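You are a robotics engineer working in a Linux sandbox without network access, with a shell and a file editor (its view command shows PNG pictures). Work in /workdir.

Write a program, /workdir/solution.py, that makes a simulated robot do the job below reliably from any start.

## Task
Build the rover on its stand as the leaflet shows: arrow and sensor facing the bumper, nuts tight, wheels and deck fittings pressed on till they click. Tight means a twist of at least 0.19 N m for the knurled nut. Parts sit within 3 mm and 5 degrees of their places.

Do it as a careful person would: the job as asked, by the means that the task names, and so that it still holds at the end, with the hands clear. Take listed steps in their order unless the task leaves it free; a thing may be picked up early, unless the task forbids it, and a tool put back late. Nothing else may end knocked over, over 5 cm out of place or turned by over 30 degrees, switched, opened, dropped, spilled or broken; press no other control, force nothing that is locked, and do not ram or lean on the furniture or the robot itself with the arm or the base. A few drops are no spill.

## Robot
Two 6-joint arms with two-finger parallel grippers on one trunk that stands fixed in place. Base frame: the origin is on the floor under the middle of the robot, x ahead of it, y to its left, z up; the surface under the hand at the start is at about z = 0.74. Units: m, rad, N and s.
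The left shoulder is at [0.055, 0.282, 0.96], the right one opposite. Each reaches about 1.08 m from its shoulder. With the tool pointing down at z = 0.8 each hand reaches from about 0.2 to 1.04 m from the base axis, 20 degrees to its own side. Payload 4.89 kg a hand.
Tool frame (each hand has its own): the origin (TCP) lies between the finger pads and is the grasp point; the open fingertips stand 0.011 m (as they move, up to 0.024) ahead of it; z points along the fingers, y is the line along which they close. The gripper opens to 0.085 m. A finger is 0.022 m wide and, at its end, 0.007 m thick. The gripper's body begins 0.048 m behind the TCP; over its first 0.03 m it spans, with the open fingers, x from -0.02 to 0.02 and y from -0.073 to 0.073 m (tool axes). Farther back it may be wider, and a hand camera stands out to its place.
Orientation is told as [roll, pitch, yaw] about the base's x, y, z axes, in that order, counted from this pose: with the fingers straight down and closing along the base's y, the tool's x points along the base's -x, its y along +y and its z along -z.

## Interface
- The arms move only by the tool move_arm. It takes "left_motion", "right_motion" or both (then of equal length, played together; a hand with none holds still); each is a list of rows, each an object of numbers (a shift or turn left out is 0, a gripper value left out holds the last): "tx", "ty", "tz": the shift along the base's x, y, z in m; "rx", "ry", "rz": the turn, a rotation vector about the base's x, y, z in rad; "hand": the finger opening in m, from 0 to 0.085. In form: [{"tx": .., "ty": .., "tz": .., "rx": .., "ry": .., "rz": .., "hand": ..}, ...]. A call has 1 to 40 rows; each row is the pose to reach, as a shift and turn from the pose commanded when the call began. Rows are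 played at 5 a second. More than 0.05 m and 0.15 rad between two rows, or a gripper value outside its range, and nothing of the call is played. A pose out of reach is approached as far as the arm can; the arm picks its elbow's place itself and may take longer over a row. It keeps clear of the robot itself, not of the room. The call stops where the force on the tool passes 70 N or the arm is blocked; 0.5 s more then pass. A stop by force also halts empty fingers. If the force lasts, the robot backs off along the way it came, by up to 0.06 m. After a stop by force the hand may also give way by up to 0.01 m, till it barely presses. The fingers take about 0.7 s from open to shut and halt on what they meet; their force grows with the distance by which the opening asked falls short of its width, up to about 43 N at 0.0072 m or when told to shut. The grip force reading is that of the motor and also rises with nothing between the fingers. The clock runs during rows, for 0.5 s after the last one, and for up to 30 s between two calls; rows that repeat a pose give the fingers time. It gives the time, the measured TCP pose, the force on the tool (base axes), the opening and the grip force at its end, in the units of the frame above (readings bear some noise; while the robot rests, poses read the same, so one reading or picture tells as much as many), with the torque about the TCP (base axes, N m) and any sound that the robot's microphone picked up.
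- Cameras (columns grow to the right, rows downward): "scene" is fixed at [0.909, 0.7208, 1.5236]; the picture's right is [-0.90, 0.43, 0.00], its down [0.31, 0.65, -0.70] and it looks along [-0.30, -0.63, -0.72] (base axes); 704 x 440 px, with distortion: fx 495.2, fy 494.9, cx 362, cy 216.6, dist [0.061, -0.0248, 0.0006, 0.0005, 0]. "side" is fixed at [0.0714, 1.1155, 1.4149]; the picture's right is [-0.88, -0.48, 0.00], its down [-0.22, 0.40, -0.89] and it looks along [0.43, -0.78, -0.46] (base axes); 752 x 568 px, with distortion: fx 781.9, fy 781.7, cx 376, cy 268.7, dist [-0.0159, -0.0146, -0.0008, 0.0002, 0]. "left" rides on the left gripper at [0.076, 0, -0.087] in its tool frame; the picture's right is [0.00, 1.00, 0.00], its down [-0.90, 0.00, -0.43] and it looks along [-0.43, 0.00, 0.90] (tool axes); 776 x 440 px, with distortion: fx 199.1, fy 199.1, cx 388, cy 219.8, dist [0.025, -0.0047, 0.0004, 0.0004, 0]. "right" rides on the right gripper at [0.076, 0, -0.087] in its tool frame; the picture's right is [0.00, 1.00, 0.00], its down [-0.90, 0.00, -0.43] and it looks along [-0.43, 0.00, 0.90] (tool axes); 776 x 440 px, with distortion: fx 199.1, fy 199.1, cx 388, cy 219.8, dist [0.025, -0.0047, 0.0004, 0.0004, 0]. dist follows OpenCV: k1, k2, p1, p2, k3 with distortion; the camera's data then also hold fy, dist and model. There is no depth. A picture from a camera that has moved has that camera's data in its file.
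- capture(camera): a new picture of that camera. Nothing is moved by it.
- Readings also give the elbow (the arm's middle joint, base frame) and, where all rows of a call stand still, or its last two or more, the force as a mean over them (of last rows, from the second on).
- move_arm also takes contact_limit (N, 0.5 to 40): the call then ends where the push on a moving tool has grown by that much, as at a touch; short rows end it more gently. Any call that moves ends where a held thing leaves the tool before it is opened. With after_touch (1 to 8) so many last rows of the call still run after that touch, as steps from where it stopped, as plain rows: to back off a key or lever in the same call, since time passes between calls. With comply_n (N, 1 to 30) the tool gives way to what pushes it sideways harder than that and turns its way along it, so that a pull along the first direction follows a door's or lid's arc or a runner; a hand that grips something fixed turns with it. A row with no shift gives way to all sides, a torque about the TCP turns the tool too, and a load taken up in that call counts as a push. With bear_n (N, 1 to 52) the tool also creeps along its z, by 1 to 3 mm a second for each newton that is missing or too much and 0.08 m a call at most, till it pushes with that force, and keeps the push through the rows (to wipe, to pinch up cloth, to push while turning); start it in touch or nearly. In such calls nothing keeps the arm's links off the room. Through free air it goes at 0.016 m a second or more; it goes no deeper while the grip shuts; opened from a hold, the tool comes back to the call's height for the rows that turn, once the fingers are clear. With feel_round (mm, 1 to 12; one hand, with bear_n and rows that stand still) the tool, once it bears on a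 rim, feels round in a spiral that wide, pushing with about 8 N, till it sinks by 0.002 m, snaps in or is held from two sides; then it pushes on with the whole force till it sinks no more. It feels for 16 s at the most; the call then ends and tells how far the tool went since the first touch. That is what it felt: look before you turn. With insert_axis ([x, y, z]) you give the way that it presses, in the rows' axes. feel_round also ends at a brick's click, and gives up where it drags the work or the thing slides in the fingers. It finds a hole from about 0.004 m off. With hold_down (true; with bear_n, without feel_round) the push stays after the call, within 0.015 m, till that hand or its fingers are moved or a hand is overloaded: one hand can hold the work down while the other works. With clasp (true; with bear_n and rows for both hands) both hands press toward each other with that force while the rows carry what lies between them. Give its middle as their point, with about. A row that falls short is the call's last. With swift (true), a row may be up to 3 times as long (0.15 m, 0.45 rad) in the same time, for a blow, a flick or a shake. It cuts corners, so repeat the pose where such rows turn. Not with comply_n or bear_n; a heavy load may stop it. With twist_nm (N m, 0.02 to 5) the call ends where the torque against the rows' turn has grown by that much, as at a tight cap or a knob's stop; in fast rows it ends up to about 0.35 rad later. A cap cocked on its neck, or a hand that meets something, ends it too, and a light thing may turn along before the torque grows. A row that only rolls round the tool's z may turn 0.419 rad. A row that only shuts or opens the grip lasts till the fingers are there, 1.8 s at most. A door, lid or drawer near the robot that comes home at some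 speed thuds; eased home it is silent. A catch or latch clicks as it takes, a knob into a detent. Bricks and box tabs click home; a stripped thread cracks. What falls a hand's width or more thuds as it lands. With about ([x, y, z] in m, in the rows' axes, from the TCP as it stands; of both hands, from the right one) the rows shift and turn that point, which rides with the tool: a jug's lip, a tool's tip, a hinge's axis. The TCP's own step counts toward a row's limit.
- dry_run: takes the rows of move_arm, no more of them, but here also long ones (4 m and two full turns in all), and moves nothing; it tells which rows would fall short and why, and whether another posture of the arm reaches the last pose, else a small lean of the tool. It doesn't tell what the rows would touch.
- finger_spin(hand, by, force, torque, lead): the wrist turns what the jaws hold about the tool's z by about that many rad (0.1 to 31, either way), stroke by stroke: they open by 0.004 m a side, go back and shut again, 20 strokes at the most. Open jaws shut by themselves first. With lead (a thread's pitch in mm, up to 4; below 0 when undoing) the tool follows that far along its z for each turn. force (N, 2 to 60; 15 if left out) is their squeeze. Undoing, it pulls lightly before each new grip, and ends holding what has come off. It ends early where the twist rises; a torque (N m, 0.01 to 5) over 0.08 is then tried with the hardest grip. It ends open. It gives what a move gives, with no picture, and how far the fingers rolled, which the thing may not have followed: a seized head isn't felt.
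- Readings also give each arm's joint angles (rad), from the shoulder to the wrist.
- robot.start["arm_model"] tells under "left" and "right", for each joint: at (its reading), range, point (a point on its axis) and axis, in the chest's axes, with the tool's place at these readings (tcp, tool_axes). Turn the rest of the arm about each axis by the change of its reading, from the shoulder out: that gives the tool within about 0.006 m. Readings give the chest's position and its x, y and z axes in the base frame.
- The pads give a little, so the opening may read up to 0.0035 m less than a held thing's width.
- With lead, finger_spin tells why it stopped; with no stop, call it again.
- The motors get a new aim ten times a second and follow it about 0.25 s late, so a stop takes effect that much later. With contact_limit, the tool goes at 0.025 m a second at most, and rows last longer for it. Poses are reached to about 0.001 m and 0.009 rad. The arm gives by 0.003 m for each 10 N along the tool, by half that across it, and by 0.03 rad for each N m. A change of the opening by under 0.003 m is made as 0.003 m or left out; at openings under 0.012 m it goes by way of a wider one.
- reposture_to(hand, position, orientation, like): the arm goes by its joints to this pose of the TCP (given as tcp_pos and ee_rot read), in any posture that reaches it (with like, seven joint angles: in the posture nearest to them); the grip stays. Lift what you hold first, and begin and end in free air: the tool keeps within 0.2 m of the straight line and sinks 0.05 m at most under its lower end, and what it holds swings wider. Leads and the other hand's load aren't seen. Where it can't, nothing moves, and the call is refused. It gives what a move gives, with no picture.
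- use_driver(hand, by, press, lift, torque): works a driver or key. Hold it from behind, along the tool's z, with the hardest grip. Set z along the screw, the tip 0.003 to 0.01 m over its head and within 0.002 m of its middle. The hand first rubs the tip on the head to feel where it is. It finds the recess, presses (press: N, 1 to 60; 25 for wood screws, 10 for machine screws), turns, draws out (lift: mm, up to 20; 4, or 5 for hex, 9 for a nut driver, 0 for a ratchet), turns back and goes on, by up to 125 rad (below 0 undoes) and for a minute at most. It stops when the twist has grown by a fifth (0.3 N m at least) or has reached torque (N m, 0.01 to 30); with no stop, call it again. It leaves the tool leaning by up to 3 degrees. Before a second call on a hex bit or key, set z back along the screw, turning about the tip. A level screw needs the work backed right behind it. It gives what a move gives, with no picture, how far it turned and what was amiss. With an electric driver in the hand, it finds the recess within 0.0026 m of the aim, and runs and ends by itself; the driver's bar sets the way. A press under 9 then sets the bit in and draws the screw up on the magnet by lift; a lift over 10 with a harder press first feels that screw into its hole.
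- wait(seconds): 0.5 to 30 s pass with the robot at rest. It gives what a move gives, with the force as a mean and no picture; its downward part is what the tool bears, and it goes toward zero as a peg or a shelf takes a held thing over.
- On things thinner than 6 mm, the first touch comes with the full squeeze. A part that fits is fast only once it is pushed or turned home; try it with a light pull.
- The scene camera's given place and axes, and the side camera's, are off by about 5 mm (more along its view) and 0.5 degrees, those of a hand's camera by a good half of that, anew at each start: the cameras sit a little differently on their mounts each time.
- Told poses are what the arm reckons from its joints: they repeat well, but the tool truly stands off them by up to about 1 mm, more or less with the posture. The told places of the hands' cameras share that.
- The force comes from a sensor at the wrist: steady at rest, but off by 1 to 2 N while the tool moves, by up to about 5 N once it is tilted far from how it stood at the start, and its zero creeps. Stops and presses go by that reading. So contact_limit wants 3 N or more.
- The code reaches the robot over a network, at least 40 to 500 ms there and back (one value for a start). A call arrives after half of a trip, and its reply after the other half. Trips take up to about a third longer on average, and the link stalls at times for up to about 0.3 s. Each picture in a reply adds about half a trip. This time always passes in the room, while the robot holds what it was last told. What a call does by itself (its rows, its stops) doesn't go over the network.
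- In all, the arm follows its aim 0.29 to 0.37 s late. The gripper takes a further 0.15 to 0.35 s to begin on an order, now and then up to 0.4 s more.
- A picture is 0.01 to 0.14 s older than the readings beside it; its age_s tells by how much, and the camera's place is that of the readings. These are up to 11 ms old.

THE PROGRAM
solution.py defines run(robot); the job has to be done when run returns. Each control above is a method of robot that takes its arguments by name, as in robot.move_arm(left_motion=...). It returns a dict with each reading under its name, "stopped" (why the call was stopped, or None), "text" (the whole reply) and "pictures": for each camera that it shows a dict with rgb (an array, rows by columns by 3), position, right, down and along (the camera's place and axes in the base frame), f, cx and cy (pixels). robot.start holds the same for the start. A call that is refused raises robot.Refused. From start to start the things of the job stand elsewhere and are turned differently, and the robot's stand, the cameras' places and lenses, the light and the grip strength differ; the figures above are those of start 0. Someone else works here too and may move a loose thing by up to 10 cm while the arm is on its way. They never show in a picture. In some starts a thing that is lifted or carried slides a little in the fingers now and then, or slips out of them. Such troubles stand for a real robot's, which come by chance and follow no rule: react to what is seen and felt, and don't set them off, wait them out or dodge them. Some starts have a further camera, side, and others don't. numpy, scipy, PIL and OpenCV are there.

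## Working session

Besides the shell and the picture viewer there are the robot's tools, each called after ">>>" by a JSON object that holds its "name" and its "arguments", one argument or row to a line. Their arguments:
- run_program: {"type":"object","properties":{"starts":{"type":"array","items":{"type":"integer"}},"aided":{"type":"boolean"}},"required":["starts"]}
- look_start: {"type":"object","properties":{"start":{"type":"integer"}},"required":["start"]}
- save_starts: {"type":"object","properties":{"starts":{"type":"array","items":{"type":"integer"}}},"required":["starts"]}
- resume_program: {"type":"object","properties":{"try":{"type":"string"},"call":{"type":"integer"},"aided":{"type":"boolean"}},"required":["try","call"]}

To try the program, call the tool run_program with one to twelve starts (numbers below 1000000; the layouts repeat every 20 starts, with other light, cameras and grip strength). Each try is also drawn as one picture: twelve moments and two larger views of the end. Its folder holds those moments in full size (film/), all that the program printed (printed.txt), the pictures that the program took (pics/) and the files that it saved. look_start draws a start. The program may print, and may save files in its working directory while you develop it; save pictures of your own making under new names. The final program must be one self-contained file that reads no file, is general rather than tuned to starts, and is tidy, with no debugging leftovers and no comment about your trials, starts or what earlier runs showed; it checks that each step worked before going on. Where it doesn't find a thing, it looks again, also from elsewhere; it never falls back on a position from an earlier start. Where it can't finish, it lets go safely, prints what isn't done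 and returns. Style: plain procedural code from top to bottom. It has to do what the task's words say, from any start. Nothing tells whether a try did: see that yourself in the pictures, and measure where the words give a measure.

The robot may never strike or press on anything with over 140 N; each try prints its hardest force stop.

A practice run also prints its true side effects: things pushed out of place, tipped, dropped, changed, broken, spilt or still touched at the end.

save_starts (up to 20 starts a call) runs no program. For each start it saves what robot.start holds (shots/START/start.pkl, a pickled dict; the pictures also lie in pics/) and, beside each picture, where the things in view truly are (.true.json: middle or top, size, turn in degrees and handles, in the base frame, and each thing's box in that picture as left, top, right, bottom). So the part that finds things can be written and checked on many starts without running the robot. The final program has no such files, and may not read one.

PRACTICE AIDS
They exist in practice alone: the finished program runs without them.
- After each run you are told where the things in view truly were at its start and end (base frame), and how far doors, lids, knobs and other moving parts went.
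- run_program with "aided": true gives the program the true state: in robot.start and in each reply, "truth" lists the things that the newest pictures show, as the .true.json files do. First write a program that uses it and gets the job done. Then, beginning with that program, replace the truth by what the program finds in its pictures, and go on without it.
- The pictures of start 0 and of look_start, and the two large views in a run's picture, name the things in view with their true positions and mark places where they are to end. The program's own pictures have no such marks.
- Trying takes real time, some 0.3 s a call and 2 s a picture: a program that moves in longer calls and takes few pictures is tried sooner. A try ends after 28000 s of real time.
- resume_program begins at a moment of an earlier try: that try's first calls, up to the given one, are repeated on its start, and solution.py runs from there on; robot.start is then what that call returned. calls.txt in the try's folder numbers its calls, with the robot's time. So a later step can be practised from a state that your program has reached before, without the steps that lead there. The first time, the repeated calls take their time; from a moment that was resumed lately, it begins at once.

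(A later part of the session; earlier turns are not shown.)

```bash
cd /workdir; cat src/z_run.py dev/debug.py tools/build.sh tools/lib.py tmp/plan1.py tools/truth.py
```

```text
# ---------------------------------------------------------------- the leaflet's steps

# How far short of its seat a part may stay once it has found its way in (mm).
ENTERED = {"motor": 2.5, "battery": 2.5, "deck": 2.5, "nut": 8, "wheel": 6.5, "board": 4, "sensor": 4, "beacon": 4, "antenna": 4}
FITTINGS = {"board": (2, 0), "sensor": (-40, 0), "beacon": (44, -15), "antenna": (44, 17)}


def leaflet_steps():
    """Each step's part, its seat in the chassis's frame, and the step whose part carries it."""
    def step(name, kind, at, side=1, carrier=None):
        return {"name": name, "kind": kind, "seat": pose(np.array(at) * MM, Z * np.pi * (side < 0)), "carrier": carrier,
                "part": None}

    ends = {"front": -1, "rear": 1}
    corners = [(f"{end} {hand}", ends[end] * 53.5, HANDS[hand]) for end in ends for hand in HANDS]
    motors = [step(name + " motor", "motor", (x, side * 52.4, 13.3), side) for name, x, side in corners]
    deck = step("deck", "deck", (0, 0, 35))
    return [*motors, step("battery", "battery", (0, 0, 12.4)), deck,
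            *(step(end + " nut", "nut", (ends[end] * 78, 0, 42.5)) for end in ends),
            *(step(name + " wheel", "wheel", (x, side * 68.7, 13.3), side, motor) for (name, x, side), motor in zip(corners, motors)),
            *(step(kind, kind, (x, y, 35), carrier=deck) for kind, (x, y) in FITTINGS.items())]


def seat_of(job, step):
    carrier = step["carrier"]
    return (carrier["part"]["pose"] @ inverse(carrier["seat"]) if carrier else job["chassis"]["pose"]) @ step["seat"]


def is_seated(job, step, part, slack=0.0):
    seat = seat_of(job, step)
    error = step_between(seat, nearest_twin(step["kind"], part["pose"], seat))
    return length(error[:3]) < 2.5 * MM + slack and length(error[3:]) < 0.08


def insert(job, hand, step, goal):
    """Carry the held part to its seat and bring it in; goal is the twin of the seat that the grasp was made for."""
    arm, kind = job[hand], step["kind"]
    way = -seat_of(job, step)[:3, 1 if kind == "wheel" else 2]
    beyond = -3 * MM if kind == "wheel" else 1.5 * MM

    def tool_at_seat():
        return nearest_twin(kind, seat_of(job, step), goal) @ inverse(arm["grip"])

    for _ in range(4):
        if not (travel(job, hand, shifted(tool_at_seat(), -way * HOVER)) and line_up(job, hand)):
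            if still_holds(job, hand):
                continue
            return False
        tool = tool_at_seat()
        off_axis = length(arm["grip"][:2, 3]) > 1.5 * MM or arm["grip"][2, 2] > -0.998
        if clearance(job["things"], [tool], arm["width"])[0] < -0.5 * MM or kind == "nut" and off_axis:
            return False
        move(job, hand, shifted(tool, -way * HOVER))
        arm["idle force"] = read_force(job, hand)
        short = approach(job, hand, shifted(tool, way * beyond), way, 0.022) - beyond
        if not still_holds(job, hand):
            return False
        if ENTERED[kind] * MM < short < 0.02:
            call(job, "move_arm", **{hand + "_motion": [{}, {}]}, bear_n=8, feel_round=3, insert_axis=way.tolist())
            arm["aim"] = read_tool(job, hand)
            short = (tool[:3, 3] - arm["aim"][:3, 3]) @ way
        if short < ENTERED[kind] * MM and (kind not in FITTINGS or press_home(job, {hand: way})):
            return True
        slide(job, hand, shifted(arm["aim"], -way * (HOVER - short)), 3 * MM, contact_limit=8)
        if not still_holds(job, hand):
            return False
    return False


def mount(job, step):
    """One attempt to bring a step's part from wherever it lies to its seat."""
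    seat = seat_of(job, step)
    part = locate(job, step["kind"], seat)
    views = part and examine(job, part)
    if not views:
        return
    hand = hand_for(job, centre_of(part))
    plan = plan_mounting(job, hand, part, seat)
    if plan is None:
        make_way(job, hand, part, seat, views)
    elif pick(job, hand, part, plan, views):
        if insert(job, hand, step, plan["goal"]):
            is_fast = step["kind"] != "nut" or tighten(job, hand)
            let_go(job, hand, plan["width"])
            views = look_round(job, hand, part, 3)
            follow_rover(job, views)
            if refit(job, part, views) and is_fast and is_seated(job, step, part, 5 * MM * (step["kind"] == "wheel")):
                part["pose"], step["part"] = nearest_twin(step["kind"], part["pose"], seat), part
        elif job[hand]["held"]:
            put_aside(job, hand)


def press_wheels(job, steps):
    """Press two opposite wheels home at once, so that the pushes cancel and the stand stays put."""
    ways, width = {}, 2 * PINCHES["wheel"][0][1][0] * MM
    for hand, step in zip(HANDS, steps):
        ways[hand] = -seat_of(job, step)[:3, 1]
        goal = upright(step["part"]["pose"][:3, 3] + Z * (fingertip(width) - 8 * MM), np.arctan2(ways[hand][1], ways[hand][0]))
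        if travel(job, hand, goal @ BACK_OFF, width + SPREAD):
            job[hand].update({"width": width, "idle force": read_force(job, hand)})
            if approach(job, hand, goal, -Z, 6 * MM) < 2.5 * MM:
                set_fingers(job, hand, 0)
    is_home = all(grips(job, hand, width) for hand in HANDS) and press_home(job, ways)
    for hand in HANDS:
        set_fingers(job, hand, width + SPREAD)
    for hand in HANDS:
        let_go(job, hand, width)
        park(job, hand)
    for hand, step in zip(HANDS, steps):
        if is_home:
            step["part"]["pose"] = seat_of(job, step)
        views = look_round(job, hand, step["part"], 2)
        follow_rover(job, views)
        is_home = refit(job, step["part"], views, thorough=False) and is_seated(job, step, step["part"]) and is_home
        park(job, hand)
    return is_home


def build(job):
    """Go through the steps in their order. Returns the names of those that are not done."""
    steps = job["steps"]
    for number, step in enumerate(steps):
        for job["setbacks"] in range(8):
            if not step["part"]:
                mount(job, step)
        is_done = step["part"] is not None
        if is_done and step["name"].endswith("right wheel") and not step.get("pressed"):
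            is_done = step["pressed"] = any(press_wheels(job, steps[number - 1:number + 1]) for _ in range(3))
        if not is_done:
            return [step["name"] for step in steps[number:]]
    return []


def start_job(robot):
    job = {"robot": robot, "reply": robot.start, "random": np.random.default_rng(0), "clicks": 0, "setbacks": 0,
           "things": [], "chassis": None, "steps": leaflet_steps()}
    for hand in HANDS:
        model = {key: np.array(value, float) for key, value in robot.start["arm_model"][hand].items()}
        job[hand] = {"model": dict(model, chest=np.array(robot.start["chest position"])), "aim": read_tool(job, hand),
                     "mount": np.eye(4), "shift": np.zeros(3), "offsets": [], "balance": np.ones(3, np.float32), "held": None}
    return job


def run(robot):
    job = start_job(robot)
    undone = build(job) if survey(job) else ["everything, as the chassis was not found"]
    for hand in HANDS:
        if job[hand]["held"]:
            put_aside(job, hand)
        park(job, hand)
    print("Not done: " + ", ".join(undone) if undone else "The rover is built.")


# ---------------------------------------------------------------- development tracing
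import pickle, time, sys, os, traceback
np.set_printoptions(suppress=True, linewidth=200, precision=1)
D = {"calls": 0, "views": [], "ims": [], "n": 0, "t0": time.time(), "job": None, "depth": 0, "cpu": {}}
def say(*a): print(f"[{D['calls']}|{D['job']['reply'].get('t',0):.0f}]" + " " * D["depth"], *a, flush=True)
def show(T): return f"{T[:3,3]*1000}{Rotation.from_matrix(T[:3,:3]).as_euler('xyz',degrees=True)}"
def mm(d): return f"{d[:3]*1000}{np.degrees(d[3:])}"
def tilt(T): return f"spin {np.degrees(np.arctan2(-T[1,0],-T[0,0])):.0f} lean {np.degrees(angle(T[:3,2],-Z)):.0f}"
def traced(name, before=None, after=None):
    inner = globals()[name]
    def wrapper(*a, **k):
        memo = before(*a, **k) if before else None
        t = time.process_time(); r = inner(*a, **k); D["cpu"][name] = D["cpu"].get(name, 0) + time.process_time() - t
        if after: after(r, memo, *a, **k)
        return r
    globals()[name] = wrapper
def overlay(job, thing, v, others=(), size=240, text=""):
    C = camera_pose(job, v); U = project(v, apply(inverse(C) @ thing['pose'], thing['shape']['corners']))
    c = (U.min(0) + U.max(0)) / 2; s = size / (np.ptp(U, axis=0).max() + 24)
    M = np.array([[s, 0, size/2 - s*c[0]], [0, s, size/2 - s*c[1]]]); im = cv2.warpAffine(v['lens']['rgb'], M, (size, size), flags=cv2.INTER_CUBIC)
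    im = (255 * (im / 255.) ** 0.8).astype(np.uint8); e = visible_edges(job, thing, v, list(others))
    if len(e['chosen']):
        t = edge_errors(job, thing, v, e, 1.5); u = project(v, apply(inverse(C), t['points']))
        for p, f, x in zip((u - c) * s + size / 2, t['found'], t['expected']):
            if np.abs(p).max() < 2000: cv2.circle(im, (int(p[0]*8), int(p[1]*8)), 7, (0,255,0) if f > 0.4 else (255,0,255) if x > 0 else (0,200,255), -1, cv2.LINE_AA, 3)
    im = np.ascontiguousarray(im[::-1, ::-1]); cv2.putText(im, f"{v.get('call')} {text}", (3, 13), 0, 0.42, (255, 255, 0), 1, cv2.LINE_AA); return im
def flush_sheet(name):
    ims, D["ims"] = D["ims"], []
    if ims:
        ims += [np.zeros_like(ims[0])] * (-len(ims) % 6)
        cv2.imwrite(f"sheet_{name}.jpg", np.vstack([np.hstack(ims[i:i+6]) for i in range(0, len(ims), 6)])[:, :, ::-1], [1, 88])
def strip(x, memo):
    if id(x) in memo: return memo[id(x)]
    if isinstance(x, dict):
        out = memo[id(x)] = {}
        out.update({k: strip(v, memo) for k, v in x.items() if k not in ("robot", "shape", "pictures", "image", "rgb", "arm_model")}); return out
    return [strip(v, memo) for v in x] if isinstance(x, list) else x
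def checkpoint(job, name): pickle.dump(strip(job, {}), open(f"state_{D['calls']:04d}_{name}.pkl", "wb"))
def restore(f):
    job = pickle.load(open(f, "rb"))
    for t in job["things"] + [job[h]["held"] for h in HANDS if job[h]["held"]]: t["shape"] = SHAPES[t["kind"]]
    return job
def a_call(r, _, job, control, **k):
    D["calls"] += 1
    extra = [l for l in r["text"].splitlines() if not l.startswith(("t:", "left_", "right_", "chest", "left joints", "right joints"))]
    if control != "capture" and (extra or r["stopped"]):
        h = k.get("hand") or ("left" if "left_motion" in k else "right")
        say(control, h, {a: b for a, b in k.items() if "motion" not in a and a != "hand"}, "|", " ".join(extra)[:330], "F", r[h + "_force"], "w", r[h + "_opening"])
def a_view(v, _, job, hand):
    v["call"] = D["calls"]; D["views"].append(strip(v, {}))
def a_refit(r, before, job, thing, views, thorough=True):
    if thorough or not r or length(step_between(before, thing["pose"])[:3]) > 1.5 * MM:
        say("refit" if thorough else "quick", thing["kind"], r, f"{D['last']:.2f}", show(thing["pose"]), "moved", step_between(before, thing["pose"])[:3] * 1000)
    if thorough: D["ims"] += [overlay(job, thing, v, without(job["things"], thing), text=f"{thing['kind']} {D['last']:.2f}") for v in views[:3]]
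def a_plan(r, t, job, hand, part, *a, **k):
    if part in [x for x in job["things"] if x is part] or not r:
        say("plan", hand, part["kind"], r and f"cost {r['cost']:.2f} w {r['width']*1000:.0f} pick {tilt(r['start'] @ r['grasp'])} room {clearance(without(job['things'],part),[r['start']@r['grasp']],r['width']+SPREAD)*1000} place {tilt(r['goal'] @ r['grasp'])} room {clearance(without(job['things'],part),[r['goal']@r['grasp']],r['width']+SPREAD)*1000} grip {inverse(r['grasp'])[:3,3]*1000}", f"{time.process_time()-t:.1f}s")
def b_line(job, hand): D["fits"] = []; return job[hand]["grip"]
def a_refined(r, _, job, thing, views, others, *a, **k):
    D["last"] = r["match"]; D.setdefault("fits", []).append((r, views, others)); del D["fits"][:-2]
def a_best(r, *a, **k): D["last"] = r["match"]
def a_line(r, grip, job, hand):
    say("line_up", r, "grip change", mm(step_between(grip, job[hand]["grip"])), [round(f[0]["match"], 2) for f in D["fits"]], "w", read_opening(job, hand))
    if D["fits"]:
        fit, views, others = max(D["fits"], key=lambda f: f[0]["match"])
        D["ims"] += [overlay(job, fit, v, others, text=f"held {fit['match']:.2f}") for v in views]
        D["ims"] += [overlay(job, make_thing("rover", job["chassis"]["pose"]), views[0], [fit], text="rover")]
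def a_edges(r, _, *a, **k): D["outline"] = r[1]
def a_follow(r, before, job, *a, **k):
    d = step_between(before, job["chassis"]["pose"])
    if not r or length(d[:3]) > 0.6 * MM: say("rover", r, f"{D['outline']:.2f}", mm(d))
def a_approach(r, _, job, hand, goal, way, distance):
    say("approach", hand, f"short {r*1000:.1f}", "off", mm(step_between(goal, read_tool(job, hand))), "F", read_force(job, hand))
def a_push(r, _, job, ways, shifts): D.setdefault("pushes", []).append(" ".join(f"{read_tool(job,h)[:3,3]@ways[h]*1000:.1f}{r[h]}" for h in ways))
def a_press(r, *a): say("press", r, " | ".join(D.pop("pushes")))
def a_seated(r, _, job, step, part, *a):
    seat = seat_of(job, step); say("seated", step["name"], r, mm(step_between(seat, nearest_twin(step["kind"], part["pose"], seat))))
def b_mount(job, step):
    D["depth"] = 0; checkpoint(job, step["name"].replace(" ", "_")); say("==", step["name"], job["setbacks"], f"real {time.time()-D['t0']:.0f}s"); D["depth"] = 1; return D["calls"]
def a_mount(r, n, job, step): flush_sheet(f"{n:04d}_" + step["name"].replace(" ", "_")); pickle.dump(D["views"], open("views.pkl", "wb"))
def a_survey(r, _, job):
    for h in HANDS: say(h, "mount", mm(step_between(np.eye(4), job[h]["mount"])), "shift", job[h]["shift"] * 1000)
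    say("survey", " ".join(f"{t['kind']}:{t.get('match',0):.2f}" for t in job["things"]), job["chassis"] and show(job["chassis"]["pose"]))
    pickle.dump(D["views"], open("views.pkl", "wb"))
def a_travel(r, _, job, hand, goal, opening=None):
    if not r: say("travel failed", hand, show(goal), "at", show(read_tool(job, hand)))
traced("call", None, a_call); traced("take_view", None, a_view); traced("refit", lambda job, thing, *a, **k: thing["pose"], a_refit)
traced("plan_grasp", lambda *a, **k: time.process_time(), a_plan); traced("line_up", b_line, a_line); traced("refined", None, a_refined); traced("best_fit", None, a_best)
traced("fit_edges", None, a_edges); traced("follow_rover", lambda job, *a, **k: job["chassis"]["pose"], a_follow); traced("approach", None, a_approach)
traced("push", None, a_push); traced("press_home", None, a_press); traced("is_seated", None, a_seated); traced("mount", b_mount, a_mount)
traced("survey", None, a_survey); traced("travel", None, a_travel); traced("look_round"); traced("fit_camera"); traced("whole_rover")
traced("find", None, lambda r, _, job, kind, *a, **k: job["chassis"] and D["depth"] and say("find", kind, [(round(t["match"], 2), centre_of(t) * 1000) for t in r]))
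traced("search", lambda job, kind, middle: say("search", kind, middle * 1000)); traced("put_aside", lambda job, hand: say("put_aside"))
traced("make_way", lambda *a: say("make_way")); traced("pick", None, lambda r, _, job, hand, *a: say("pick", r, "w", read_opening(job, hand)))
traced("seems_gone", None, lambda r, _, job, thing, views: r and say("seems gone", thing["kind"]))
traced("press_wheels", lambda job, steps: (checkpoint(job, "press"), say("== press wheels")))
RESUME = None
_start_job, _survey, _run = start_job, survey, run
def start_job(robot):
    if RESUME:
        job = restore(RESUME); job.update(robot=robot, reply=dict(job["reply"], **robot.start)); D["calls"] = int(os.path.basename(RESUME).split("_")[1])
    else: job = _start_job(robot)
    D["job"] = job; return job
def survey(job): return bool(RESUME) or _survey(job)
def run(robot):
    try: _run(robot)
    except Exception: traceback.print_exc(file=sys.stdout)
    flush_sheet("end"); pickle.dump(D["views"], open("views.pkl", "wb")); checkpoint(D["job"], "end")
    say("cpu", {k: round(v) for k, v in D["cpu"].items() if v > 5}, f"total {time.process_time():.0f} real {time.time()-D['t0']:.0f}s")
#!/bin/bash
# build.sh: traced build; build.sh final: plain; build.sh STATE.pkl [EXTRA.py]: traced build that resumes from a checkpoint
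cd /workdir
if [ "$1" = final ]; then cat src/[a-z]_*.py > solution.py
else cat src/[a-z]_*.py dev/debug.py > solution.py; [ -n "$1" -a "$1" != - ] && echo "RESUME = '$(realpath $1)'" >> solution.py; [ -n "$2" ] && cat $2 >> solution.py; fi
python3 -m py_compile solution.py; wc -l solution.py
"""offline: load the program's sources and logs"""
import sys,pickle,glob,time; sys.path.insert(0,'/workdir/tools')
for _f in sorted(glob.glob('/workdir/src/[a-z]_*.py')): exec(compile(open(_f).read(),_f,'exec'))
import truth
np.set_printoptions(suppress=True,linewidth=200,precision=2)
NAMES={'battery pack':'battery','controller board':'board','gear motor':'motor','knurled nut':'nut','range sensor':'sensor','rover wheel':'wheel','signal beacon':'beacon','stub antenna':'antenna','top deck':'deck'}
def blank_job():
    job={'random':np.random.default_rng(0),'clicks':0}
    for h in HANDS: job[h]={'mount':np.eye(4),'shift':np.zeros(3),'balance':np.ones(3,np.float32),'offset':np.zeros(3)}
    return job
def load(f):
    job=blank_job(); V=[]
    for tag,h,r,p in pickle.load(open(f,'rb')):
        job['reply']=r; v=make_view(job,h,p); v['tag']=tag; V.append(v)
    for h in HANDS: balance_colours(job,h,[v for v in V if v['hand']==h][:5])
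    return job,V
def overlay(job,thing,v,others=(),size=300,dots=True):
    C=camera_pose(job,v); sh=thing['shape']; U=project(v,apply(inverse(C)@thing['pose'],sh['corners']))
    c=(U.min(0)+U.max(0))/2; s=size/(np.ptp(U,axis=0).max()+16)
    M=np.array([[s,0,size/2-s*c[0]],[0,s,size/2-s*c[1]]]); im=cv2.warpAffine(v['lens']['rgb'],M,(size,size),flags=cv2.INTER_CUBIC)
    im=(255*(im/255.)**0.8).astype(np.uint8)
    e=visible_edges(job,thing,v,list(others))
    if len(e['chosen']) and dots:
        t=edge_errors(job,thing,v,e,1.5); u=project(v,apply(inverse(C),t['points']))
        for p,f,x in zip((u-c)*s+size/2,t['found'],t['expected']): cv2.circle(im,(int(p[0]*8),int(p[1]*8)),9,(0,255,0) if f>0.4 else (255,0,255) if x>0 else (0,200,255),-1,cv2.LINE_AA,3)
    return np.ascontiguousarray(im[::-1,::-1])
def sheet(ims,n,f='/workdir/tmp/a.png'):
    ims=list(ims); ims+=[np.zeros_like(ims[0])]*(-len(ims)%n)
    cv2.imwrite(f,np.vstack([np.hstack(ims[i:i+n]) for i in range(0,len(ims),n)])[:,:,::-1])
def label(im,t): cv2.putText(im,t,(3,13),0,0.45,(255,255,0),1,cv2.LINE_AA); return im
def show(T): return f"{T[:3,3]*1000} {Rotation.from_matrix(T[:3,:3]).as_euler('xyz',degrees=True)}"
PAL={"floor":(190,160,110),"black":(45,45,45),"grey":(130,130,135),"white":(235,235,235),"steel":(190,190,200),"red":(190,30,40),"yellow":(220,190,30),"brass":(170,120,20),"orange":(240,120,10),"green":(20,130,50),"teal":(0,140,140),"blue":(30,70,180)}
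def render(things,target,az,el,half=0.12,size=400):
    d=-np.array([np.cos(el)*np.cos(az),np.cos(el)*np.sin(az),np.sin(el)]); r=unit(np.cross(d,Z)); u=np.cross(r,d); eye=target-d*0.6
    g=np.linspace(-half,half,size); ways=(d*0.6+r*g[None,:,None]-u*g[:,None,None]).reshape(-1,3)
    R=[nearest_hit([t for t in things if t.get('kind')!='walls'],eye,w) for w in np.array_split(ways,16)]; reach,col=(np.concatenate(c) for c in zip(*R))
    tab=(TABLE-eye[2])/ways[:,2]; rgb=np.array(list(PAL.values()),float)[col]; rgb[reach>tab]=(215,185,135); reach=np.minimum(reach,tab)
    P=(eye+ways*reach[:,None]).reshape(size,size,3); n=unit(np.cross(np.gradient(P,axis=0),np.gradient(P,axis=1)))
    return np.ascontiguousarray(np.uint8(np.clip(rgb.reshape(size,size,3)*(0.55+0.5*np.abs(n@unit(np.array([.3,.5,.8]))))[...,None],0,255)))
def tilt(T): return f"({np.degrees(np.arctan2(-T[1,0],-T[0,0])):.0f},{np.degrees(angle(T[:3,2],-Z)):.0f})"
exec(open('/workdir/tools/lib.py').read())
def setup(s):
    arms,th,f=pickle.load(open(f'tmp/boot{s}.pkl','rb'))
    class R: start=pickle.load(open(f'shots/{s}/start.pkl','rb'))
    job=start_job(R); job['things']=[make_thing(k,p if k!='nut' or p[2,2]>-0.3 else p@pose(turn=X*np.pi)) for k,p in th]; job['chassis']=job['things'][0]; C=job['chassis']['pose'][:3,3]
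    add_trays(job); B=pose((C[0]+.23,C[1]-.587,TABLE)); job['things']+=[make_thing('bin',B),make_thing('walls',B),make_thing('leaflet',pose((C[0]+.22,C[1],TABLE)))]
    PARK={h:list(joints_at(job,h,upright((0.45,C[1]+HANDS[h]*0.37,1.0)))) for h in HANDS}; job['reply']=dict(job['reply'],**{h+'_joint angles':PARK[h] for h in HANDS})
    return job
def tell(job,part,r,tag,t):
    oth=without(job['things'],part)
    print(tag,r and f"cost {r['cost']:.2f} w {r['width']*1000:.0f} pick {tilt(r['start'] @ r['grasp'])} room {clearance(oth,[r['start']@r['grasp']],r['width']+SPREAD)*1000} place {tilt(r['goal'] @ r['grasp'])} room {clearance(oth,[r['goal']@r['grasp']],r['width']+SPREAD)*1000} grip {inverse(r['grasp'])[:3,3]*1000} up {r['goal'][2,:3]}",f'{time.time()-t:.1f}s')
if __name__=='__main__':
  for s in map(int,sys.argv[1:]):
    job=setup(s); print('==',s)
    for step in job['steps']:
        seat=seat_of(job,step); part=min(loose_parts(job,step['kind']),key=lambda p:length(centre_of(p)-seat[:3,3]))
        for n in range(4):
            hand=hand_for(job,centre_of(part)); t=time.time(); r=plan_mounting(job,hand,part,seat)
            if r:
                if r['cost']>0.75 or n or s==12: tell(job,part,r,step['name'],t)
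                break
            r=plan_resting(job,hand,part,seat); tell(job,part,r,step['name']+' REST',t)
            if not r: break
            part['pose']=shifted(r['goal'],-Z*0.002)
        part['pose']=seat; step['part']=part
import json,glob,sys
def things(s):
    out=[]
    for f in sorted(glob.glob(f'/workdir/shots/{s}/pics/*.true.json')):
        for t in json.load(open(f))['things']:
            if not any(o['name']==t['name'] and o['centre']==t['centre'] for o in out): out.append(t)
    return out
if __name__=='__main__':
    for s in sys.argv[1:]:
        print('==',s)
        for t in sorted(things(s),key=lambda t:t['name']):
            print(t['name'],t['centre'],t['yaw'],t['tilt'],{k:v for k,v in t.items() if k not in('name','centre','yaw','tilt','box','size','foot_top_z')} or '')
```

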